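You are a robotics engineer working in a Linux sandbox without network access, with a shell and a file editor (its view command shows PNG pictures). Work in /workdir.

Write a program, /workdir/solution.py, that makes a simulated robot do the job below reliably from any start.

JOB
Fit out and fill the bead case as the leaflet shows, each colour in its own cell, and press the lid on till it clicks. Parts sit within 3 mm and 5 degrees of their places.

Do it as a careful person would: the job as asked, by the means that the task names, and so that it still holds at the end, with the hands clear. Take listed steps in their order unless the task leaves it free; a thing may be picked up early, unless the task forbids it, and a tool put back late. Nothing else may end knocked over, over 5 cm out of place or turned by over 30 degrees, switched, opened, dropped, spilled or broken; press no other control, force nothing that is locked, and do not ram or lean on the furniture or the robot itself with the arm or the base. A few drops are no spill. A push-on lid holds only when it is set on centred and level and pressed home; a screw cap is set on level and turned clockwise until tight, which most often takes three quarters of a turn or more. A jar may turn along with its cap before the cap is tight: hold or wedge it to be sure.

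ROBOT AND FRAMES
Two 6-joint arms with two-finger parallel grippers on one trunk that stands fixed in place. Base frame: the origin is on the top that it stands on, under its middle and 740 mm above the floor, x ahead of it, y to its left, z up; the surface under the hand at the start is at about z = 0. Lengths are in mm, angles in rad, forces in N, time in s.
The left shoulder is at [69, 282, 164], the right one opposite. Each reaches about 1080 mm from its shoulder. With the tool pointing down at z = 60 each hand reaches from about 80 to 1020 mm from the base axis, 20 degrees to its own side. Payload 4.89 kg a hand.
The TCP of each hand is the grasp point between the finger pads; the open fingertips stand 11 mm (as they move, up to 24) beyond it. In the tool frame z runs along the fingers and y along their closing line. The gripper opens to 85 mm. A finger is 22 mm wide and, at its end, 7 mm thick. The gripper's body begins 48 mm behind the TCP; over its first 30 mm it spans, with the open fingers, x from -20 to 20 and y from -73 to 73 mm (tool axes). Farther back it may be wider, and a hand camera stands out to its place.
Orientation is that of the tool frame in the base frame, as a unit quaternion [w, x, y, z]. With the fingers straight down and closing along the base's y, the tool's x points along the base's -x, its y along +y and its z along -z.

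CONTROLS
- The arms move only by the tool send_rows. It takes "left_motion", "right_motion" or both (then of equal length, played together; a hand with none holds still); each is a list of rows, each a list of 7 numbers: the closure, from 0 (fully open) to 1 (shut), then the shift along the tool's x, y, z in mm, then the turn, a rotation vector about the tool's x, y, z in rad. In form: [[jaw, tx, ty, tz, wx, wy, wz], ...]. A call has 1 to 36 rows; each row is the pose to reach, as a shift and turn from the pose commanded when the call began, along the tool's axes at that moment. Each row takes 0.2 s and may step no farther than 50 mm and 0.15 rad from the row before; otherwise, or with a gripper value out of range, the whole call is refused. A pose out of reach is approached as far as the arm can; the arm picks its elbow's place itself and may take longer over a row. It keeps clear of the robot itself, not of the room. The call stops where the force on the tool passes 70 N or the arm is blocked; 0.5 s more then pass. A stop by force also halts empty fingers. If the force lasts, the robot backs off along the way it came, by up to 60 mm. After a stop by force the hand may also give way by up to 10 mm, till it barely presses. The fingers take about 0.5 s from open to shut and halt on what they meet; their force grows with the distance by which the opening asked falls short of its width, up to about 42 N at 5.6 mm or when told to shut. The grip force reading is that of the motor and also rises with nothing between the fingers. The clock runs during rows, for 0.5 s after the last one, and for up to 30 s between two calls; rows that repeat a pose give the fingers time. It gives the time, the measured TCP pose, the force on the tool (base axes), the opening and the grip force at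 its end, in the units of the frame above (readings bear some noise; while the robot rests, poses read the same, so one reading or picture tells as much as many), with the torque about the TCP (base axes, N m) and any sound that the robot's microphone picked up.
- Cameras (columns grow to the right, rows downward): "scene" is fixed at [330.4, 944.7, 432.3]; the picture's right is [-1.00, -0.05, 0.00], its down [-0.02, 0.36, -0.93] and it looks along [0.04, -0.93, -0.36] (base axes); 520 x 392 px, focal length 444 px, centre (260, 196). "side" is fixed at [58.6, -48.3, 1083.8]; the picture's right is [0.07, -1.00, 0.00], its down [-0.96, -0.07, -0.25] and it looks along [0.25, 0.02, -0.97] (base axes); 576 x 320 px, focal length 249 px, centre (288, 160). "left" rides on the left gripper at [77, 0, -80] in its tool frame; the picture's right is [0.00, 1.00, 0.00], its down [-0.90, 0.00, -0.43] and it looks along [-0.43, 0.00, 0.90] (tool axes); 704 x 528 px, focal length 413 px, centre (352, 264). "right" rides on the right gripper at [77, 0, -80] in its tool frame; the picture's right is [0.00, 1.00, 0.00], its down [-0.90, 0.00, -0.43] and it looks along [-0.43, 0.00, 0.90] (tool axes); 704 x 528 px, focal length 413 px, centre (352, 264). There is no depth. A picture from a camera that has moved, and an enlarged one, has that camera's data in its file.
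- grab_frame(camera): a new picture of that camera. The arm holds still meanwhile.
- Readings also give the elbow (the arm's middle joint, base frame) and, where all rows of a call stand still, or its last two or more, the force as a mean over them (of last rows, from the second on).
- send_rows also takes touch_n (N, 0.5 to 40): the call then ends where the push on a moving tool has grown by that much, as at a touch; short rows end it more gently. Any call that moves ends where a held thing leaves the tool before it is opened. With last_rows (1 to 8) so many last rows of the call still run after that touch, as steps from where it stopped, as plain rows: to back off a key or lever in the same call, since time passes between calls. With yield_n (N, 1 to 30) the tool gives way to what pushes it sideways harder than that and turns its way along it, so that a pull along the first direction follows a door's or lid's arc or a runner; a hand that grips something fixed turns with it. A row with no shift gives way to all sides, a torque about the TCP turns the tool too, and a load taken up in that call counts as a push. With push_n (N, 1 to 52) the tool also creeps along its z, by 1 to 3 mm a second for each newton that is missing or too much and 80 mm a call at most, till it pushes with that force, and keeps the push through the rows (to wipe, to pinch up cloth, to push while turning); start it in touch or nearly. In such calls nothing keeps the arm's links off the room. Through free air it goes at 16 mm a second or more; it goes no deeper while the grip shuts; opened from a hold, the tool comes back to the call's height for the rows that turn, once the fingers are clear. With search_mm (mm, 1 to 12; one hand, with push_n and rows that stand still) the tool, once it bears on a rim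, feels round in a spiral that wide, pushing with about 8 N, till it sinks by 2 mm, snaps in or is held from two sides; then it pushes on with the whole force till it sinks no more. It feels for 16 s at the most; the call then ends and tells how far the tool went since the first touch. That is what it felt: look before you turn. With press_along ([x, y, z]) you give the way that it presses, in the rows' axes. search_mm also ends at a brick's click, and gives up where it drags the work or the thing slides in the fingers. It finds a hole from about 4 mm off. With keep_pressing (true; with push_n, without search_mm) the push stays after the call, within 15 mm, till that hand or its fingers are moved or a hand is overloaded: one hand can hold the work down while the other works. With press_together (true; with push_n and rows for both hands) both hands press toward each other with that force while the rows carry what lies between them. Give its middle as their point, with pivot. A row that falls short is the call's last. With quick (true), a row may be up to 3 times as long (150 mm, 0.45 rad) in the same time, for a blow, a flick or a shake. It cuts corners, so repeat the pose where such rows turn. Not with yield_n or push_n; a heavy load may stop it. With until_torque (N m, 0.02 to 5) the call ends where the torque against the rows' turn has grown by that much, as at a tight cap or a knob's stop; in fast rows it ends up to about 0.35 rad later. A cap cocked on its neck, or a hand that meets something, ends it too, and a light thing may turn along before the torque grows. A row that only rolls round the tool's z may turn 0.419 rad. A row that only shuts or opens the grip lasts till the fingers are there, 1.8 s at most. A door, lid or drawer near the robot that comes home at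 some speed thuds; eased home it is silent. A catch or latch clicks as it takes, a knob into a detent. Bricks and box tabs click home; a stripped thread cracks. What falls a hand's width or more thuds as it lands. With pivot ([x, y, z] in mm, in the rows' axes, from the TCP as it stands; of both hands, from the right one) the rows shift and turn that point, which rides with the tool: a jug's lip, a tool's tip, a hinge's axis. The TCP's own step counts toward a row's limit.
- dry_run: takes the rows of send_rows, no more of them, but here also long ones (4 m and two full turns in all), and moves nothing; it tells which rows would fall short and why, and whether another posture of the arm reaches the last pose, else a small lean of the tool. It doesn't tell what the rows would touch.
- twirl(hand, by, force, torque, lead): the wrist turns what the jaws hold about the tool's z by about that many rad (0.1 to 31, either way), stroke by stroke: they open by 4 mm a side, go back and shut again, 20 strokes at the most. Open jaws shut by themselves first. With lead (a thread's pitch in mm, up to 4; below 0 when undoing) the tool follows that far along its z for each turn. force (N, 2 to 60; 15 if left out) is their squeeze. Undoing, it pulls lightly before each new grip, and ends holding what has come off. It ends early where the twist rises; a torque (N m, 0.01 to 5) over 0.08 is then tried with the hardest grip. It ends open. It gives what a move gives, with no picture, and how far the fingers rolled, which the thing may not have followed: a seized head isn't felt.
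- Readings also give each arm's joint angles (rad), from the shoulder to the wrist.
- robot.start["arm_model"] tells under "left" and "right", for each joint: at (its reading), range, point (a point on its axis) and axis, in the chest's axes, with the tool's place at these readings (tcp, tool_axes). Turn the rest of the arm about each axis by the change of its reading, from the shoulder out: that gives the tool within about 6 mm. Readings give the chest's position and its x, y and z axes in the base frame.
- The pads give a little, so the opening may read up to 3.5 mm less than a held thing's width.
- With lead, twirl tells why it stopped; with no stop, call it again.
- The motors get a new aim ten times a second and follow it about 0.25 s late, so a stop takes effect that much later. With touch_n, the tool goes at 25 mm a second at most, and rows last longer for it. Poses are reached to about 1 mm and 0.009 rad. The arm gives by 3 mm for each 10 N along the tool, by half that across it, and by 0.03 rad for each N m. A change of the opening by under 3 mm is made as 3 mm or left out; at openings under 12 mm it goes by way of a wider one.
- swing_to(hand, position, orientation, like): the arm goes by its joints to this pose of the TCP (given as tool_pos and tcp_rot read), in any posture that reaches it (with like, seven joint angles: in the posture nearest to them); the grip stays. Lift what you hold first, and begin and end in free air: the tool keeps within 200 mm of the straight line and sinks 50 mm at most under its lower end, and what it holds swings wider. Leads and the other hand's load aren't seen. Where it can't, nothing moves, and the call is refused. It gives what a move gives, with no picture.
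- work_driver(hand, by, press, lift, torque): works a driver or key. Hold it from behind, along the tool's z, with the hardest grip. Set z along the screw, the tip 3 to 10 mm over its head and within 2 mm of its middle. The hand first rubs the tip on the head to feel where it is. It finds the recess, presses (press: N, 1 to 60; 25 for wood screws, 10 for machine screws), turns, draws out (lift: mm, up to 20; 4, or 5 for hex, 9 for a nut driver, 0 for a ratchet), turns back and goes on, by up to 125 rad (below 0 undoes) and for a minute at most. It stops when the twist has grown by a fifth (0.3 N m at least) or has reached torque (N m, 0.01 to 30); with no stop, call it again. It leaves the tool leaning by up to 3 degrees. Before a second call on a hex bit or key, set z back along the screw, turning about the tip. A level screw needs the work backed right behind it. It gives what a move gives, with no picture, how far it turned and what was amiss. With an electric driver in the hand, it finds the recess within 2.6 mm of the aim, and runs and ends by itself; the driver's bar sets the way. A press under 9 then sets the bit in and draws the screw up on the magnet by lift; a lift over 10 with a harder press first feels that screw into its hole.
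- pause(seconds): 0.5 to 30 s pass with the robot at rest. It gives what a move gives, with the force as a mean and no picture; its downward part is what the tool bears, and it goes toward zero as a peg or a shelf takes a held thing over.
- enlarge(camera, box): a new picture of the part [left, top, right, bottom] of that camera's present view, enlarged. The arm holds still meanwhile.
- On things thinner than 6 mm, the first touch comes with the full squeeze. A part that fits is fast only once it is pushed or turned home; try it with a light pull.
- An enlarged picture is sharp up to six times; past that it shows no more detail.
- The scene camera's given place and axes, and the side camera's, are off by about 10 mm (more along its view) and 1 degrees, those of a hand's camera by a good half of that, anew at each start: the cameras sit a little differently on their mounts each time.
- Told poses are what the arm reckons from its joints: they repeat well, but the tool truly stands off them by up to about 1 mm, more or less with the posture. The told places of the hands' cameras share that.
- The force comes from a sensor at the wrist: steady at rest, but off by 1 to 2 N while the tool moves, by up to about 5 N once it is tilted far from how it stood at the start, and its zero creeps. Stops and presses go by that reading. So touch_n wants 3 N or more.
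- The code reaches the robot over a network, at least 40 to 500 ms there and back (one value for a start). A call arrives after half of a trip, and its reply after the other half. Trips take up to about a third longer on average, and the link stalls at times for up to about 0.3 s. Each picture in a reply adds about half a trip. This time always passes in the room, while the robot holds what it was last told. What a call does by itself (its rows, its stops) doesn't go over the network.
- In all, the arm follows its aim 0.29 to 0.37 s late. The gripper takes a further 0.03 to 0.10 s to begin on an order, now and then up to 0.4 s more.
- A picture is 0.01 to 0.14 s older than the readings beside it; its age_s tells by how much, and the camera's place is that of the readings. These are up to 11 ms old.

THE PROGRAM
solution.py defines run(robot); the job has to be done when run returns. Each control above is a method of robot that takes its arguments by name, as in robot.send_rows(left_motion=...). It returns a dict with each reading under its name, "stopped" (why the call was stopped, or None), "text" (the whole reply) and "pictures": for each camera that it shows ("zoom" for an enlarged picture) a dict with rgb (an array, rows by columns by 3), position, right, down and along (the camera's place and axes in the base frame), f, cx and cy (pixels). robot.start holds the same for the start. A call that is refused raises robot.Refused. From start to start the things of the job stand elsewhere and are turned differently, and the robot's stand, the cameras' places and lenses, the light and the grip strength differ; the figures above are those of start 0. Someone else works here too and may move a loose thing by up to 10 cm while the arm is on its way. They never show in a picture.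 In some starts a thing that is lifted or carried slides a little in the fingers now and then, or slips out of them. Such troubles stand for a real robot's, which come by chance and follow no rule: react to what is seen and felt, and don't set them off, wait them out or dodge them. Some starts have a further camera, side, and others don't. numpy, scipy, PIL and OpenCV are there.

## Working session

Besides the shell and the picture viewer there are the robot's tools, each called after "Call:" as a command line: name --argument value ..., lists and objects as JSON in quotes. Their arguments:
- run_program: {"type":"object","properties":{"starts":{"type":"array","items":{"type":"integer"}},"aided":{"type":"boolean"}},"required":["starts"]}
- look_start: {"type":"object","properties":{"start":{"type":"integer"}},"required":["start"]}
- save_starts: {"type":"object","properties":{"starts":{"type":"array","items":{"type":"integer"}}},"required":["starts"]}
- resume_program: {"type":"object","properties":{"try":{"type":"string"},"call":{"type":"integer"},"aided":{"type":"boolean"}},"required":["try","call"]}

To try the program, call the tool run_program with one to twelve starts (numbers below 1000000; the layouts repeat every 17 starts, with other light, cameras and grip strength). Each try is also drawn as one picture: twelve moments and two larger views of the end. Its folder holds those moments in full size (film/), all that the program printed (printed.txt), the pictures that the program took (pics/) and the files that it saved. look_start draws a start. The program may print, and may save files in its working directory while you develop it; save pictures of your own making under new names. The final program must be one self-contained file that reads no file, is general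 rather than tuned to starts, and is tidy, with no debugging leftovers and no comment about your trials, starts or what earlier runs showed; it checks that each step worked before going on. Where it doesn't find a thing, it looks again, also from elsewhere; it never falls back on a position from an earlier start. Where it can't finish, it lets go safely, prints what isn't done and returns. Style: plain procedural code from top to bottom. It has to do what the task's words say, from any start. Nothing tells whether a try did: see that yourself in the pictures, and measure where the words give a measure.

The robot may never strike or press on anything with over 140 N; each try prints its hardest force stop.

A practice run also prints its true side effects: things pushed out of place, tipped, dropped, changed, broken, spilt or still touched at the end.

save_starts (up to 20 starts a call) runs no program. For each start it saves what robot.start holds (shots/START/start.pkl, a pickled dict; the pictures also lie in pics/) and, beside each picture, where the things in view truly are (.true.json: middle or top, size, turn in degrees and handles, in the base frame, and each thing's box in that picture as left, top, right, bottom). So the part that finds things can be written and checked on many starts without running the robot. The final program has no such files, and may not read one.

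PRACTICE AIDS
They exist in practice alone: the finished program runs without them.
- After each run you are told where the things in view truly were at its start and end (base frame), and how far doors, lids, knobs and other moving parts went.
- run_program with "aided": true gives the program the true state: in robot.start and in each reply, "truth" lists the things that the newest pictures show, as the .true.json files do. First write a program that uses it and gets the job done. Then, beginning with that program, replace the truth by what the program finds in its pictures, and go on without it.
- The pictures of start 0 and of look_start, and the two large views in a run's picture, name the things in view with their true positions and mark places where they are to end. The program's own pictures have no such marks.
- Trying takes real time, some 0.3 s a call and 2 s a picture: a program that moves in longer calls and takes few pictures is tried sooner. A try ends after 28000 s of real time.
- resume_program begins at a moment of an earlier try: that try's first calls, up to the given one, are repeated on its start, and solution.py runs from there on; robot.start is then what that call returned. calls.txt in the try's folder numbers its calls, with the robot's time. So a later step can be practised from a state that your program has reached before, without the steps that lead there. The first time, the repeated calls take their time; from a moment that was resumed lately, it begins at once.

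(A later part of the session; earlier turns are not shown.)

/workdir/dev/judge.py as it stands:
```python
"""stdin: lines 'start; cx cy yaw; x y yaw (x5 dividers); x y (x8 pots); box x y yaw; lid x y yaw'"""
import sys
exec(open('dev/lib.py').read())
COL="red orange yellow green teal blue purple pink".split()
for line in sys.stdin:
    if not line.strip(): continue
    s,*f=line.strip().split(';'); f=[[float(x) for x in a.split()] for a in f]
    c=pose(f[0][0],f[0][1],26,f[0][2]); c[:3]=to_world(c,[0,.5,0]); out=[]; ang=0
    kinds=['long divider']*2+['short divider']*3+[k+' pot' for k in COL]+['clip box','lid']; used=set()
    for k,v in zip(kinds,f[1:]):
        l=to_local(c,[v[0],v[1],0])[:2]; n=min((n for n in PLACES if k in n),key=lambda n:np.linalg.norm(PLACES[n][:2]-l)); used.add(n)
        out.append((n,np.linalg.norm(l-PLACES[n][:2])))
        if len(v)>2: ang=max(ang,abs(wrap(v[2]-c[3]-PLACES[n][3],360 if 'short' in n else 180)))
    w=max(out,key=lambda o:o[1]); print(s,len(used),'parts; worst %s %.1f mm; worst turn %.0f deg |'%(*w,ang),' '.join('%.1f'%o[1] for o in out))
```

Call:
run_program --starts '[301,302,303,304,305,306]' --aided false

```text
start 301: the program ran to its end; ended at 928 s after 689 calls; force stops 0; side effects: none; picture: runs/039_start301/film.png
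truly, at the start (base frame, mm): bead case middle [332.0, 0.0, 26.0], turned -90.0 degrees; long divider middle [440.0, 230.0, 19.0], turned -112.0 degrees; long divider middle [409.0, 242.0, 19.0], turned -112.0 degrees; short divider middle [317.0, 279.0, 19.0], turned -112.0 degrees; short divider middle [348.0, 267.0, 19.0], turned -112.0 degrees; short divider middle [379.0, 254.0, 19.0], turned -112.0 degrees; bead pot middle [315.0, -222.0, 21.0], turned 11.0 degrees; bead pot middle [235.0, -140.0, 21.0], turned 131.0 degrees; bead pot middle [118.0, 203.0, 21.0], turned 93.0 degrees; bead pot middle [121.0, -262.0, 21.0], turned 121.0 degrees; bead pot middle [227.0, 258.0, 21.0], turned -75.0 degrees; bead pot middle [130.0, -199.0, 21.0], turned 86.0 degrees; bead pot middle [477.0, -73.0, 21.0], turned -93.0 degrees; bead pot middle [305.0, 140.0, 21.0], turned 36.0 degrees; clip box middle [158.0, -19.0, 20.0], turned 90.0 degrees; case lid middle [439.0, -216.0, 19.0], turned -91.0 degrees
truly, at the end (base frame, mm): bead case middle [332.0, -2.0, 26.0], turned -90.0 degrees; long divider middle [350.0, -2.0, 19.0], turned -90.0 degrees; long divider middle [299.0, -2.0, 19.0], turned -90.0 degrees; short divider middle [345.0, -48.0, 19.0], turned 0.0 degrees; short divider middle [346.0, -3.0, 19.0], turned 0.0 degrees; short divider middle [346.0, 42.0, 19.0], turned 0.0 degrees; bead pot middle [375.0, 65.0, 25.0], turned 78.0 degrees; bead pot middle [375.0, 20.0, 25.0], turned -169.0 degrees; bead pot middle [376.0, -24.0, 25.0], turned 33.0 degrees; bead pot middle [375.0, -71.0, 25.0], turned -146.0 degrees; bead pot middle [325.0, 65.0, 25.0], turned -122.0 degrees; bead pot middle [324.0, 21.0, 25.0], turned 162.0 degrees; bead pot middle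 [324.0, -25.0, 25.0], turned -33.0 degrees; bead pot middle [324.0, -70.0, 25.0], turned -22.0 degrees; clip box middle [278.0, -3.0, 24.0], turned 90.0 degrees; case lid middle [333.0, -2.0, 63.0], turned -90.0 degrees
The long divider 1 can't be put in as it is held; taking it anew.
The case is filled and its lid is on.

start 302: the program ran to its end; ended at 972 s after 648 calls; force stops 0; side effects: none; picture: runs/039_start302/film.png
truly, at the start (base frame, mm): bead case middle [362.0, -39.0, 26.0], turned -92.0 degrees; long divider middle [481.0, 238.0, 19.0], turned -91.0 degrees; long divider middle [448.0, 238.0, 19.0], turned -91.0 degrees; short divider middle [349.0, 239.0, 19.0], turned -91.0 degrees; short divider middle [382.0, 239.0, 19.0], turned -91.0 degrees; short divider middle [415.0, 239.0, 19.0], turned -91.0 degrees; bead pot middle [226.0, -79.0, 21.0], turned 43.0 degrees; bead pot middle [402.0, -181.0, 21.0], turned -59.0 degrees; bead pot middle [352.0, 107.0, 21.0], turned 49.0 degrees; bead pot middle [192.0, -247.0, 21.0], turned -8.0 degrees; bead pot middle [194.0, 254.0, 21.0], turned 115.0 degrees; bead pot middle [75.0, -113.0, 21.0], turned 43.0 degrees; bead pot middle [272.0, -232.0, 21.0], turned 134.0 degrees; bead pot middle [229.0, 314.0, 21.0], turned -7.0 degrees; clip box middle [180.0, 79.0, 20.0], turned 94.0 degrees; case lid middle [433.0, -333.0, 19.0], turned -89.0 degrees
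truly, at the end (base frame, mm): bead case middle [362.0, -38.0, 26.0], turned -92.0 degrees; long divider middle [379.0, -39.0, 19.0], turned -92.0 degrees; long divider middle [328.0, -38.0, 19.0], turned -92.0 degrees; short divider middle [374.0, -84.0, 19.0], turned -2.0 degrees; short divider middle [376.0, -40.0, 19.0], turned -2.0 degrees; short divider middle [377.0, 5.0, 19.0], turned -2.0 degrees; bead pot middle [407.0, 28.0, 25.0], turned -22.0 degrees; bead pot middle [406.0, -17.0, 25.0], turned 1.0 degrees; bead pot middle [403.0, -62.0, 25.0], turned 105.0 degrees; bead pot middle [402.0, -108.0, 25.0], turned 54.0 degrees; bead pot middle [356.0, 31.0, 25.0], turned 54.0 degrees; bead pot middle [354.0, -16.0, 25.0], turned 99.0 degrees; bead pot middle [353.0, -60.0, 25.0], turned -157.0 degrees; bead pot middle [352.0, -105.0, 25.0], turned -69.0 degrees; clip box middle [307.0, -36.0, 24.0], turned 88.0 degrees; case lid middle [362.0, -39.0, 63.0], turned -92.0 degrees
The case is filled and its lid is on.

start 303: the program ran to its end; ended at 939 s after 587 calls; force stops 0; side effects: none; picture: runs/039_start303/film.png
truly, at the start (base frame, mm): bead case middle [293.0, 22.0, 26.0], turned -94.0 degrees; long divider middle [459.0, 221.0, 19.0], turned -86.0 degrees; long divider middle [426.0, 218.0, 19.0], turned -86.0 degrees; short divider middle [328.0, 211.0, 19.0], turned -86.0 degrees; short divider middle [361.0, 213.0, 19.0], turned -86.0 degrees; short divider middle [393.0, 216.0, 19.0], turned -86.0 degrees; bead pot middle [130.0, -291.0, 21.0], turned 168.0 degrees; bead pot middle [421.0, 6.0, 21.0], turned -13.0 degrees; bead pot middle [555.0, 320.0, 21.0], turned -14.0 degrees; bead pot middle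 [234.0, -227.0, 21.0], turned 7.0 degrees; bead pot middle [334.0, 324.0, 21.0], turned -128.0 degrees; bead pot middle [38.0, -131.0, 21.0], turned -56.0 degrees; bead pot middle [99.0, 126.0, 21.0], turned 73.0 degrees; bead pot middle [485.0, -24.0, 21.0], turned -52.0 degrees; clip box middle [125.0, -13.0, 20.0], turned 80.0 degrees; case lid middle [407.0, -330.0, 19.0], turned -114.0 degrees
truly, at the end (base frame, mm): bead case middle [294.0, 20.0, 26.0], turned -95.0 degrees; long divider middle [312.0, 19.0, 19.0], turned -95.0 degrees; long divider middle [261.0, 23.0, 19.0], turned -95.0 degrees; short divider middle [305.0, -26.0, 19.0], turned -5.0 degrees; short divider middle [308.0, 19.0, 19.0], turned -5.0 degrees; short divider middle [312.0, 64.0, 19.0], turned -5.0 degrees; bead pot middle [343.0, 83.0, 25.0], turned -123.0 degrees; bead pot middle [339.0, 39.0, 25.0], turned 43.0 degrees; bead pot middle [335.0, -7.0, 25.0], turned -82.0 degrees; bead pot middle [332.0, -51.0, 25.0], turned 61.0 degrees; bead pot middle [292.0, 89.0, 25.0], turned 165.0 degrees; bead pot middle [289.0, 43.0, 25.0], turned 1.0 degrees; bead pot middle [285.0, -2.0, 25.0], turned 6.0 degrees; bead pot middle [281.0, -47.0, 25.0], turned 3.0 degrees; clip box middle [241.0, 25.0, 24.0], turned 86.0 degrees; case lid middle [295.0, 20.0, 63.0], turned -95.0 degrees
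The case is filled and its lid is on.

start 304: the program ran to its end; ended at 1030 s after 726 calls; force stops 0; side effects: none; picture: runs/039_start304/film.png
truly, at the start (base frame, mm): bead case middle [337.0, -12.0, 26.0], turned -91.0 degrees; long divider middle [442.0, 212.0, 19.0], turned -80.0 degrees; long divider middle [409.0, 207.0, 19.0], turned -80.0 degrees; short divider middle [312.0, 189.0, 19.0], turned -80.0 degrees; short divider middle [344.0, 195.0, 19.0], turned -80.0 degrees; short divider middle [377.0, 201.0, 19.0], turned -80.0 degrees; bead pot middle [459.0, -102.0, 21.0], turned 94.0 degrees; bead pot middle [463.0, -24.0, 21.0], turned -44.0 degrees; bead pot middle [471.0, 46.0, 21.0], turned -78.0 degrees; bead pot middle [160.0, -260.0, 21.0], turned -87.0 degrees; bead pot middle [232.0, 278.0, 21.0], turned 64.0 degrees; bead pot middle [220.0, -77.0, 21.0], turned 105.0 degrees; bead pot middle [496.0, 284.0, 21.0], turned -13.0 degrees; bead pot middle [325.0, 348.0, 21.0], turned -125.0 degrees; clip box middle [192.0, 63.0, 20.0], turned -79.0 degrees; case lid middle [351.0, -291.0, 19.0], turned -103.0 degrees
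truly, at the end (base frame, mm): bead case middle [337.0, -17.0, 26.0], turned -91.0 degrees; long divider middle [354.0, -17.0, 19.0], turned -91.0 degrees; long divider middle [303.0, -17.0, 19.0], turned -91.0 degrees; short divider middle [349.0, -62.0, 19.0], turned -1.0 degrees; short divider middle [350.0, -17.0, 19.0], turned -1.0 degrees; short divider middle [351.0, 28.0, 19.0], turned -1.0 degrees; bead pot middle [380.0, 51.0, 25.0], turned 33.0 degrees; bead pot middle [379.0, 5.0, 25.0], turned -102.0 degrees; bead pot middle [379.0, -38.0, 25.0], turned -151.0 degrees; bead pot middle [378.0, -86.0, 25.0], turned -29.0 degrees; bead pot middle [330.0, 51.0, 25.0], turned 0.0 degrees; bead pot middle [329.0, 7.0, 25.0], turned 168.0 degrees; bead pot middle [328.0, -40.0, 25.0], turned -74.0 degrees; bead pot middle [328.0, -85.0, 25.0], turned 174.0 degrees; clip box middle [282.0, -17.0, 24.0], turned -91.0 degrees; case lid middle [337.0, -17.0, 63.0], turned -91.0 degrees
The short divider 2 has slipped from the fingers; looking for it.
The lid can't be put in as it is held; taking it anew.
The case is filled and its lid is on.

start 305: the program ran to its end; ended at 1018 s after 703 calls; force stops 0; side effects: none; picture: runs/039_start305/film.png
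truly, at the start (base frame, mm): bead case middle [269.0, -17.0, 26.0], turned -88.0 degrees; long divider middle [430.0, 257.0, 19.0], turned -86.0 degrees; long divider middle [397.0, 255.0, 19.0], turned -86.0 degrees; short divider middle [298.0, 247.0, 19.0], turned -86.0 degrees; short divider middle [331.0, 250.0, 19.0], turned -86.0 degrees; short divider middle [364.0, 252.0, 19.0], turned -86.0 degrees; bead pot middle [66.0, 101.0, 21.0], turned -75.0 degrees; bead pot middle [269.0, -229.0, 21.0], turned -88.0 degrees; bead pot middle [310.0, 347.0, 21.0], turned 49.0 degrees; bead pot middle [91.0, -274.0, 21.0], turned 6.0 degrees; bead pot middle [234.0, 345.0, 21.0], turned -76.0 degrees; bead pot middle [421.0, -71.0, 21.0], turned 4.0 degrees; bead pot middle [507.0, 290.0, 21.0], turned 69.0 degrees; bead pot middle [131.0, -146.0, 21.0], turned 168.0 degrees; clip box middle [159.0, 203.0, 20.0], turned 120.0 degrees; case lid middle [428.0, -338.0, 19.0], turned -93.0 degrees
truly, at the end (base frame, mm): bead case middle [269.0, -20.0, 26.0], turned -88.0 degrees; long divider middle [286.0, -19.0, 19.0], turned -87.0 degrees; long divider middle [235.0, -22.0, 19.0], turned -87.0 degrees; short divider middle [285.0, -65.0, 19.0], turned 3.0 degrees; short divider middle [282.0, -19.0, 19.0], turned 2.0 degrees; short divider middle [280.0, 26.0, 19.0], turned 3.0 degrees; bead pot middle [309.0, 49.0, 25.0], turned -167.0 degrees; bead pot middle [311.0, 5.0, 25.0], turned -29.0 degrees; bead pot middle [314.0, -41.0, 25.0], turned -9.0 degrees; bead pot middle [315.0, -86.0, 25.0], turned 68.0 degrees; bead pot middle [258.0, 47.0, 25.0], turned -137.0 degrees; bead pot middle [261.0, 2.0, 25.0], turned 68.0 degrees; bead pot middle [261.0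, -42.0, 25.0], turned 27.0 degrees; bead pot middle [264.0, -88.0, 25.0], turned -130.0 degrees; clip box middle [215.0, -22.0, 24.0], turned 93.0 degrees; case lid middle [269.0, -20.0, 63.0], turned -87.0 degrees
The case is filled and its lid is on.

start 306: the program ran to its end; ended at 902 s after 680 calls; force stops 0; side effects: none; picture: runs/039_start306/film.png
truly, at the start (base frame, mm): bead case middle [312.0, 92.0, 26.0], turned -90.0 degrees; long divider middle [466.0, 330.0, 19.0], turned -84.0 degrees; long divider middle [433.0, 327.0, 19.0], turned -84.0 degrees; short divider middle [334.0, 315.0, 19.0], turned -84.0 degrees; short divider middle [367.0, 319.0, 19.0], turned -84.0 degrees; short divider middle [400.0, 323.0, 19.0], turned -84.0 degrees; bead pot middle [243.0, -83.0, 21.0], turned -36.0 degrees; bead pot middle [438.0, 51.0, 21.0], turned -8.0 degrees; bead pot middle [113.0, 104.0, 21.0], turned -166.0 degrees; bead pot middle [125.0, -151.0, 21.0], turned 176.0 degrees; bead pot middle [208.0, 402.0, 21.0], turned 128.0 degrees; bead pot middle [163.0, -10.0, 21.0], turned -161.0 degrees; bead pot middle [464.0, -30.0, 21.0], turned 177.0 degrees; bead pot middle [160.0, 319.0, 21.0], turned -61.0 degrees; clip box middle [164.0, 248.0, 20.0], turned -15.0 degrees; case lid middle [393.0, -203.0, 19.0], turned -77.0 degrees
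truly, at the end (base frame, mm): bead case middle [315.0, 93.0, 26.0], turned -90.0 degrees; long divider middle [332.0, 93.0, 19.0], turned -90.0 degrees; long divider middle [281.0, 93.0, 19.0], turned -90.0 degrees; short divider middle [329.0, 48.0, 19.0], turned 0.0 degrees; short divider middle [329.0, 93.0, 19.0], turned 0.0 degrees; short divider middle [329.0, 138.0, 19.0], turned 0.0 degrees; bead pot middle [358.0, 161.0, 25.0], turned -101.0 degrees; bead pot middle [357.0, 116.0, 25.0], turned -68.0 degrees; bead pot middle [358.0, 70.0, 25.0], turned 133.0 degrees; bead pot middle [358.0, 26.0, 25.0], turned -124.0 degrees; bead pot middle [307.0, 161.0, 25.0], turned 69.0 degrees; bead pot middle [307.0, 116.0, 25.0], turned 137.0 degrees; bead pot middle [307.0, 71.0, 25.0], turned 118.0 degrees; bead pot middle [307.0, 25.0, 25.0], turned -122.0 degrees; clip box middle [260.0, 94.0, 24.0], turned -90.0 degrees; case lid middle [315.0, 93.0, 63.0], turned -90.0 degrees
The case is filled and its lid is on.
```

```bash
cd /workdir; python dev/judge.py <<'E' | cut -d'|' -f1
301;332 -2 -90;350 -2 -90;299 -2 -90;345 -48 0;346 -3 0;346 42 0;375 65;375 20;376 -24;375 -71;325 65;324 21;324 -25;324 -70;278 -3 90;333 -2 -90
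302;362 -38 -92;379 -39 -92;328 -38 -92;374 -84 -2;376 -40 -2;377 5 -2;407 28;406 -17;403 -62;402 -108;356 31;354 -16;353 -60;352 -105;307 -36 88;362 -39 -92
303;294 20 -95;312 19 -95;261 23 -95;305 -26 -5;308 19 -5;312 64 -5;343 83;339 39;335 -7;332 -51;292 89;289 43;285 -2;281 -47;241 25 86;295 20 -95
304;337 -17 -91;354 -17 -91;303 -17 -91;349 -62 -1;350 -17 -1;351 28 -1;380 51;379 5;379 -38;378 -86;330 51;329 7;328 -40;328 -85;282 -17 -91;337 -17 -91
305;269 -20 -88;286 -19 -87;235 -22 -87;285 -65 3;282 -19 2;280 26 3;309 49;311 5;314 -41;315 -86;258 47;261 2;261 -42;264 -88;215 -22 93;269 -20 -87
306;315 93 -90;332 93 -90;281 93 -90;329 48 0;329 93 0;329 138 0;358 161;357 116;358 70;358 26;307 161;307 116;307 71;307 25;260 94 -90;315 93 -90
E
```

```text
301 15 parts; worst green pot 1.3 mm; worst turn 0 deg 
302 15 parts; worst short divider 2 1.6 mm; worst turn 0 deg 
303 15 parts; worst short divider 3 1.4 mm; worst turn 1 deg 
304 15 parts; worst yellow pot 2.4 mm; worst turn 0 deg 
305 15 parts; worst short divider 1 1.2 mm; worst turn 1 deg 
306 15 parts; worst orange pot 1.4 mm; worst turn 0 deg 
```

Call:
run_program --starts '[307,309,311,312,314,316]' --aided false

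```text
start 307: the program ran to its end; ended at 1025 s after 710 calls; force stops 0; side effects: none; picture: runs/040_start307/film.png
truly, at the start (base frame, mm): bead case middle [370.0, 51.0, 26.0], turned -84.0 degrees; long divider middle [451.0, 260.0, 19.0], turned -105.0 degrees; long divider middle [419.0, 268.0, 19.0], turned -105.0 degrees; short divider middle [323.0, 294.0, 19.0], turned -105.0 degrees; short divider middle [355.0, 286.0, 19.0], turned -105.0 degrees; short divider middle [387.0, 277.0, 19.0], turned -105.0 degrees; bead pot middle [161.0, -278.0, 21.0], turned -66.0 degrees; bead pot middle [494.0, -28.0, 21.0], turned 143.0 degrees; bead pot middle [359.0, 391.0, 21.0], turned -81.0 degrees; bead pot middle [229.0, -288.0, 21.0], turned -134.0 degrees; bead pot middle [249.0, 62.0, 21.0], turned 125.0 degrees; bead pot middle [226.0, -56.0, 21.0], turned 163.0 degrees; bead pot middle [234.0, 261.0, 21.0], turned 98.0 degrees; bead pot middle [227.0, 368.0, 21.0], turned 18.0 degrees; clip box middle [134.0, 207.0, 20.0], turned -52.0 degrees; case lid middle [418.0, -183.0, 19.0], turned -100.0 degrees
truly, at the end (base frame, mm): bead case middle [370.0, 52.0, 26.0], turned -84.0 degrees; long divider middle [388.0, 54.0, 19.0], turned -84.0 degrees; long divider middle [337.0, 49.0, 19.0], turned -84.0 degrees; short divider middle [388.0, 9.0, 19.0], turned 6.0 degrees; short divider middle [384.0, 53.0, 19.0], turned 6.0 degrees; short divider middle [379.0, 98.0, 19.0], turned 6.0 degrees; bead pot middle [406.0, 123.0, 25.0], turned 17.0 degrees; bead pot middle [411.0, 80.0, 25.0], turned 72.0 degrees; bead pot middle [415.0, 35.0, 25.0], turned -138.0 degrees; bead pot middle [420.0, -12.0, 25.0], turned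 -71.0 degrees; bead pot middle [356.0, 119.0, 25.0], turned 64.0 degrees; bead pot middle [361.0, 74.0, 25.0], turned 98.0 degrees; bead pot middle [366.0, 29.0, 25.0], turned 41.0 degrees; bead pot middle [369.0, -16.0, 25.0], turned -51.0 degrees; clip box middle [316.0, 48.0, 24.0], turned -85.0 degrees; case lid middle [371.0, 52.0, 63.0], turned -84.0 degrees
The case is filled and its lid is on.

start 309: the program ran to its end; ended at 1073 s after 721 calls; force stops 0; side effects: none; picture: runs/040_start309/film.png
truly, at the start (base frame, mm): bead case middle [347.0, -24.0, 26.0], turned 83.0 degrees; long divider middle [439.0, 236.0, 19.0], turned -114.0 degrees; long divider middle [409.0, 250.0, 19.0], turned -114.0 degrees; short divider middle [319.0, 290.0, 19.0], turned -114.0 degrees; short divider middle [349.0, 277.0, 19.0], turned -114.0 degrees; short divider middle [379.0, 263.0, 19.0], turned -114.0 degrees; bead pot middle [470.0, -123.0, 21.0], turned 92.0 degrees; bead pot middle [131.0, 47.0, 21.0], turned 26.0 degrees; bead pot middle [147.0, 303.0, 21.0], turned 97.0 degrees; bead pot middle [473.0, -11.0, 21.0], turned 91.0 degrees; bead pot middle [136.0, 135.0, 21.0], turned -152.0 degrees; bead pot middle [216.0, -308.0, 21.0], turned 152.0 degrees; bead pot middle [204.0, 28.0, 21.0], turned 81.0 degrees; bead pot middle [208.0, 279.0, 21.0], turned 2.0 degrees; clip box middle [150.0, -95.0, 20.0], turned 75.0 degrees; case lid middle [388.0, -324.0, 19.0], turned -90.0 degrees
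truly, at the end (base frame, mm): bead case middle [344.0, -24.0, 26.0], turned 84.0 degrees; long divider middle [327.0, -22.0, 19.0], turned 84.0 degrees; long divider middle [378.0, -28.0, 19.0], turned -96.0 degrees; short divider middle [336.0, 22.0, 19.0], turned 174.0 degrees; short divider middle [331.0, -23.0, 19.0], turned 174.0 degrees; short divider middle [326.0, -67.0, 19.0], turned 174.0 degrees; bead pot middle [294.0, -86.0, 25.0], turned 140.0 degrees; bead pot middle [299.0, -42.0, 25.0], turned 76.0 degrees; bead pot middle [304.0, 3.0, 25.0], turned 50.0 degrees; bead pot middle [308.0, 48.0, 25.0], turned 28.0 degrees; bead pot middle [345.0, -93.0, 25.0], turned 139.0 degrees; bead pot middle [349.0, -47.0, 25.0], turned -167.0 degrees; bead pot middle [354.0, -2.0, 25.0], turned 135.0 degrees; bead pot middle [360.0, 41.0, 25.0], turned -64.0 degrees; clip box middle [398.0, -30.0, 24.0], turned 84.0 degrees; case lid middle [344.0, -24.0, 63.0], turned -96.0 degrees
The long divider 1 has slipped from the fingers; looking for it.
The case is filled and its lid is on.

start 311: the program ran to its end; ended at 1316 s after 870 calls; force stops 0; side effects: none; picture: runs/040_start311/film.png
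truly, at the start (base frame, mm): bead case middle [271.0, 49.0, 26.0], turned -88.0 degrees; long divider middle [397.0, 315.0, 19.0], turned -92.0 degrees; long divider middle [364.0, 316.0, 19.0], turned -92.0 degrees; short divider middle [265.0, 319.0, 19.0], turned -92.0 degrees; short divider middle [298.0, 318.0, 19.0], turned -92.0 degrees; short divider middle [331.0, 317.0, 19.0], turned -92.0 degrees; bead pot middle [78.0, -157.0, 21.0], turned -91.0 degrees; bead pot middle [336.0, -92.0, 21.0], turned -5.0 degrees; bead pot middle [150.0, 240.0, 21.0], turned 93.0 degrees; bead pot middle [143.0, -70.0, 21.0], turned 109.0 degrees; bead pot middle [67.0, 280.0, 21.0], turned 88.0 degrees; bead pot middle [269.0, -171.0, 21.0], turned -56.0 degrees; bead pot middle [398.0, 116.0, 21.0], turned -112.0 degrees; bead pot middle [473.0, 388.0, 21.0], turned 148.0 degrees; clip box middle [135.0, 60.0, 20.0], turned 112.0 degrees; case lid middle [302.0, -319.0, 19.0], turned 177.0 degrees
truly, at the end (base frame, mm): bead case middle [270.0, 48.0, 26.0], turned -87.0 degrees; long divider middle [288.0, 49.0, 19.0], turned -87.0 degrees; long divider middle [237.0, 46.0, 19.0], turned -87.0 degrees; short divider middle [287.0, 3.0, 19.0], turned 3.0 degrees; short divider middle [284.0, 48.0, 19.0], turned 3.0 degrees; short divider middle [282.0, 93.0, 19.0], turned 3.0 degrees; bead pot middle [310.0, 116.0, 25.0], turned -31.0 degrees; bead pot middle [312.0, 70.0, 25.0], turned 59.0 degrees; bead pot middle [314.0, 27.0, 25.0], turned -98.0 degrees; bead pot middle [316.0, -17.0, 25.0], turned 172.0 degrees; bead pot middle [259.0, 116.0, 25.0], turned 15.0 degrees; bead pot middle [261.0, 70.0, 25.0], turned 5.0 degrees; bead pot middle [264.0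, 24.0, 25.0], turned -166.0 degrees; bead pot middle [265.0, -20.0, 25.0], turned 77.0 degrees; clip box middle [218.0, 44.0, 24.0], turned 93.0 degrees; case lid middle [271.0, 48.0, 63.0], turned -87.0 degrees
The short divider 3 can't be put in as it is held; taking it anew.
The yellow pot has slipped from the fingers; looking for it.
The purple pot has slipped from the fingers; looking for it.
The case is filled and its lid is on.

start 312: the program ran to its end; ended at 1115 s after 643 calls; force stops 0; side effects: none; picture: runs/040_start312/film.png
truly, at the start (base frame, mm): bead case middle [346.0, 95.0, 26.0], turned -89.0 degrees; long divider middle [440.0, 296.0, 19.0], turned -106.0 degrees; long divider middle [409.0, 305.0, 19.0], turned -106.0 degrees; short divider middle [313.0, 332.0, 19.0], turned -106.0 degrees; short divider middle [345.0, 323.0, 19.0], turned -106.0 degrees; short divider middle [377.0, 314.0, 19.0], turned -106.0 degrees; bead pot middle [145.0, -143.0, 21.0], turned 123.0 degrees; bead pot middle [482.0, 98.0, 21.0], turned -153.0 degrees; bead pot middle [276.0, -108.0, 21.0], turned 179.0 degrees; bead pot middle [156.0, -250.0, 21.0], turned -87.0 degrees; bead pot middle [190.0, 314.0, 21.0], turned 156.0 degrees; bead pot middle [471.0, 170.0, 21.0], turned 36.0 degrees; bead pot middle [390.0, -74.0, 21.0], turned 27.0 degrees; bead pot middle [252.0, 435.0, 21.0], turned -114.0 degrees; clip box middle [159.0, 65.0, 20.0], turned -44.0 degrees; case lid middle [395.0, -252.0, 19.0], turned -85.0 degrees
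truly, at the end (base frame, mm): bead case middle [346.0, 91.0, 26.0], turned -89.0 degrees; long divider middle [363.0, 91.0, 19.0], turned -89.0 degrees; long divider middle [312.0, 90.0, 19.0], turned -89.0 degrees; short divider middle [360.0, 45.0, 19.0], turned 1.0 degrees; short divider middle [359.0, 90.0, 19.0], turned 1.0 degrees; short divider middle [359.0, 135.0, 19.0], turned 1.0 degrees; bead pot middle [387.0, 159.0, 25.0], turned 95.0 degrees; bead pot middle [388.0, 113.0, 25.0], turned 147.0 degrees; bead pot middle [388.0, 68.0, 25.0], turned 124.0 degrees; bead pot middle [389.0, 23.0, 25.0], turned -30.0 degrees; bead pot middle [337.0, 160.0, 25.0], turned 80.0 degrees; bead pot middle [337.0, 113.0, 25.0], turned -31.0 degrees; bead pot middle [337.0, 68.0, 25.0], turned -32.0 degrees; bead pot middle [338.0, 23.0, 25.0], turned 151.0 degrees; clip box middle [292.0, 90.0, 24.0], turned -89.0 degrees; case lid middle [346.0, 91.0, 63.0], turned -89.0 degrees
The case is filled and its lid is on.

start 314: the program ran to its end; ended at 1001 s after 660 calls; force stops 0; side effects: none; picture: runs/040_start314/film.png
truly, at the start (base frame, mm): bead case middle [340.0, 25.0, 26.0], turned 83.0 degrees; long divider middle [483.0, 314.0, 19.0], turned -96.0 degrees; long divider middle [451.0, 317.0, 19.0], turned -96.0 degrees; short divider middle [352.0, 327.0, 19.0], turned -96.0 degrees; short divider middle [385.0, 324.0, 19.0], turned -96.0 degrees; short divider middle [418.0, 321.0, 19.0], turned -96.0 degrees; bead pot middle [113.0, -145.0, 21.0], turned -50.0 degrees; bead pot middle [141.0, 97.0, 21.0], turned -90.0 degrees; bead pot middle [102.0, 9.0, 21.0], turned -41.0 degrees; bead pot middle [116.0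, -66.0, 21.0], turned -10.0 degrees; bead pot middle [285.0, 316.0, 21.0], turned -171.0 degrees; bead pot middle [470.0, 71.0, 21.0], turned -153.0 degrees; bead pot middle [407.0, 184.0, 21.0], turned 153.0 degrees; bead pot middle [351.0, 451.0, 21.0], turned -73.0 degrees; clip box middle [175.0, 302.0, 20.0], turned -97.0 degrees; case lid middle [379.0, -239.0, 19.0], turned -102.0 degrees
truly, at the end (base frame, mm): bead case middle [341.0, 22.0, 26.0], turned 82.0 degrees; long divider middle [324.0, 25.0, 19.0], turned -98.0 degrees; long divider middle [375.0, 18.0, 19.0], turned -98.0 degrees; short divider middle [334.0, 69.0, 19.0], turned 172.0 degrees; short divider middle [328.0, 24.0, 19.0], turned 172.0 degrees; short divider middle [322.0, -21.0, 19.0], turned 172.0 degrees; bead pot middle [291.0, -38.0, 25.0], turned 3.0 degrees; bead pot middle [295.0, 4.0, 25.0], turned -155.0 degrees; bead pot middle [302.0, 50.0, 25.0], turned -109.0 degrees; bead pot middle [308.0, 94.0, 25.0], turned -87.0 degrees; bead pot middle [340.0, -46.0, 25.0], turned 126.0 degrees; bead pot middle [347.0, -1.0, 25.0], turned 139.0 degrees; bead pot middle [352.0, 44.0, 25.0], turned 85.0 degrees; bead pot middle [358.0, 88.0, 25.0], turned -140.0 degrees; clip box middle [396.0, 15.0, 24.0], turned -98.0 degrees; case lid middle [341.0, 22.0, 63.0], turned -98.0 degrees
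The case is filled and its lid is on.

start 316: the program ran to its end; ended at 964 s after 584 calls; force stops 0; side effects: none; picture: runs/040_start316/film.png
truly, at the start (base frame, mm): bead case middle [330.0, 27.0, 26.0], turned -178.0 degrees; long divider middle [479.0, 225.0, 19.0], turned -90.0 degrees; long divider middle [446.0, 225.0, 19.0], turned -90.0 degrees; short divider middle [347.0, 225.0, 19.0], turned -90.0 degrees; short divider middle [380.0, 225.0, 19.0], turned -90.0 degrees; short divider middle [413.0, 225.0, 19.0], turned -90.0 degrees; bead pot middle [341.0, -219.0, 21.0], turned -173.0 degrees; bead pot middle [344.0, -124.0, 21.0], turned -49.0 degrees; bead pot middle [171.0, 107.0, 21.0], turned -7.0 degrees; bead pot middle [279.0, -120.0, 21.0], turned -175.0 degrees; bead pot middle [284.0, 330.0, 21.0], turned -108.0 degrees; bead pot middle [214.0, -161.0, 21.0], turned 179.0 degrees; bead pot middle [412.0, 136.0, 21.0], turned 92.0 degrees; bead pot middle [172.0, 228.0, 21.0], turned 140.0 degrees; clip box middle [104.0, -101.0, 20.0], turned 100.0 degrees; case lid middle [487.0, -291.0, 19.0], turned 67.0 degrees
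truly, at the end (base frame, mm): bead case middle [328.0, 26.0, 26.0], turned -178.0 degrees; long divider middle [328.0, 8.0, 19.0], turned 2.0 degrees; long divider middle [327.0, 59.0, 19.0], turned 2.0 degrees; short divider middle [283.0, 10.0, 19.0], turned -88.0 degrees; short divider middle [328.0, 12.0, 19.0], turned -88.0 degrees; short divider middle [374.0, 13.0, 19.0], turned -88.0 degrees; bead pot middle [397.0, -15.0, 25.0], turned 158.0 degrees; bead pot middle [352.0, -16.0, 25.0], turned -77.0 degrees; bead pot middle [307.0, -19.0, 25.0], turned 27.0 degrees; bead pot middle [261.0, -19.0, 25.0], turned 153.0 degrees; bead pot middle [396.0, 35.0, 25.0], turned -77.0 degrees; bead pot middle [350.0, 35.0, 25.0], turned 150.0 degrees; bead pot middle [305.0, 33.0, 25.0], turned 153.0 degrees; bead pot middle [260.0, 32.0, 25.0], turned 171.0 degrees; clip box middle [325.0, 80.0, 24.0], turned -178.0 degrees; case lid middle [328.0, 25.0, 63.0], turned 2.0 degrees
The case is filled and its lid is on.
```

```bash
cd /workdir && cmp solution.py solution_v3.py && echo same && wc -l solution.py && python dev/judge.py <<'E'
307;370 52 -84;388 54 -84;337 49 -84;388 9 6;384 53 6;379 98 6;406 123;411 80;415 35;420 -12;356 119;361 74;366 29;369 -16;316 48 -85;371 52 -84
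309;344 -24 84;327 -22 84;378 -28 -96;336 22 174;331 -23 174;326 -67 174;294 -86;299 -42;304 3;308 48;345 -93;349 -47;354 -2;360 41;398 -30 84;344 -24 -96
311;270 48 -87;288 49 -87;237 46 -87;287 3 3;284 48 3;282 93 3;310 116;312 70;314 27;316 -17;259 116;261 70;264 24;265 -20;218 44 93;271 48 -87
312;346 91 -89;363 91 -89;312 90 -89;360 45 1;359 90 1;359 135 1;387 159;388 113;388 68;389 23;337 160;337 113;337 68;338 23;292 90 -89;346 91 -89
314;341 22 82;324 25 -98;375 18 -98;334 69 172;328 24 172;322 -21 172;291 -38;295 4;302 50;308 94;340 -46;347 -1;352 44;358 88;396 15 -98;341 22 -98
316;328 26 -178;328 8 2;327 59 2;283 10 -88;328 12 -88;374 13 -88;397 -15;352 -16;307 -19;261 -19;396 35;350 35;305 33;260 32;325 80 -178;328 25 2
E
ls runs | tail -14
```

```text
same
1927 solution.py
307 15 parts; worst clip box 1.7 mm; worst turn 1 deg | 0.7 0.7 0.4 0.6 0.2 0.9 1.1 0.9 1.2 1.2 1.4 1.6 0.2 1.7 0.5
309 15 parts; worst pink pot 1.8 mm; worst turn 0 deg | 0.4 0.8 0.8 0.7 0.4 0.8 0.4 0.7 0.1 0.8 0.6 0.6 1.8 0.4 0.5
311 15 parts; worst orange pot 2.7 mm; worst turn 0 deg | 0.6 0.6 1.3 0.8 1.0 1.9 2.7 0.9 0.9 1.0 0.2 1.4 0.6 2.3 0.5
312 15 parts; worst yellow pot 2.1 mm; worst turn 0 deg | 0.5 0.6 1.3 1.4 1.2 1.2 1.5 2.1 1.8 1.5 0.7 1.4 1.2 0.1 0.5
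314 15 parts; worst red pot 2.5 mm; worst turn 0 deg | 0.6 1.0 0.6 0.5 0.8 2.5 1.7 0.8 1.2 0.5 1.3 0.8 0.4 1.5 0.5
316 15 parts; worst teal pot 1.5 mm; worst turn 0 deg | 0.9 0.6 1.0 0.6 1.1 0.2 0.5 0.9 1.1 1.5 0.3 0.3 0.4 1.1 0.5
038_start207
038_start214
039_start301
039_start302
039_start303
039_start304
039_start305
039_start306
040_start307
040_start309
040_start311
040_start312
040_start314
040_start316
```

View /workdir/runs/040_start311/film.png

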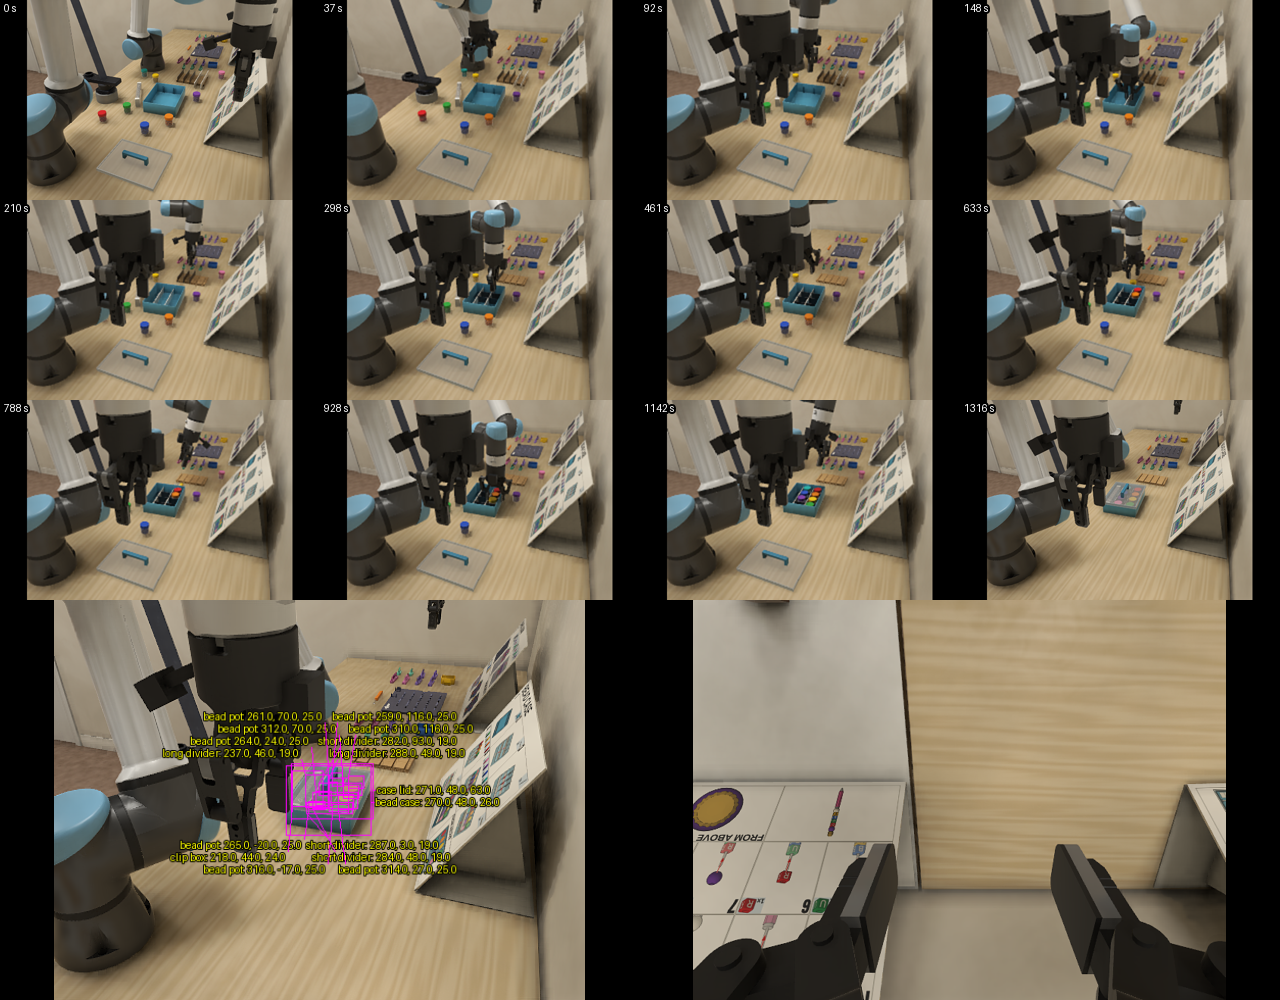

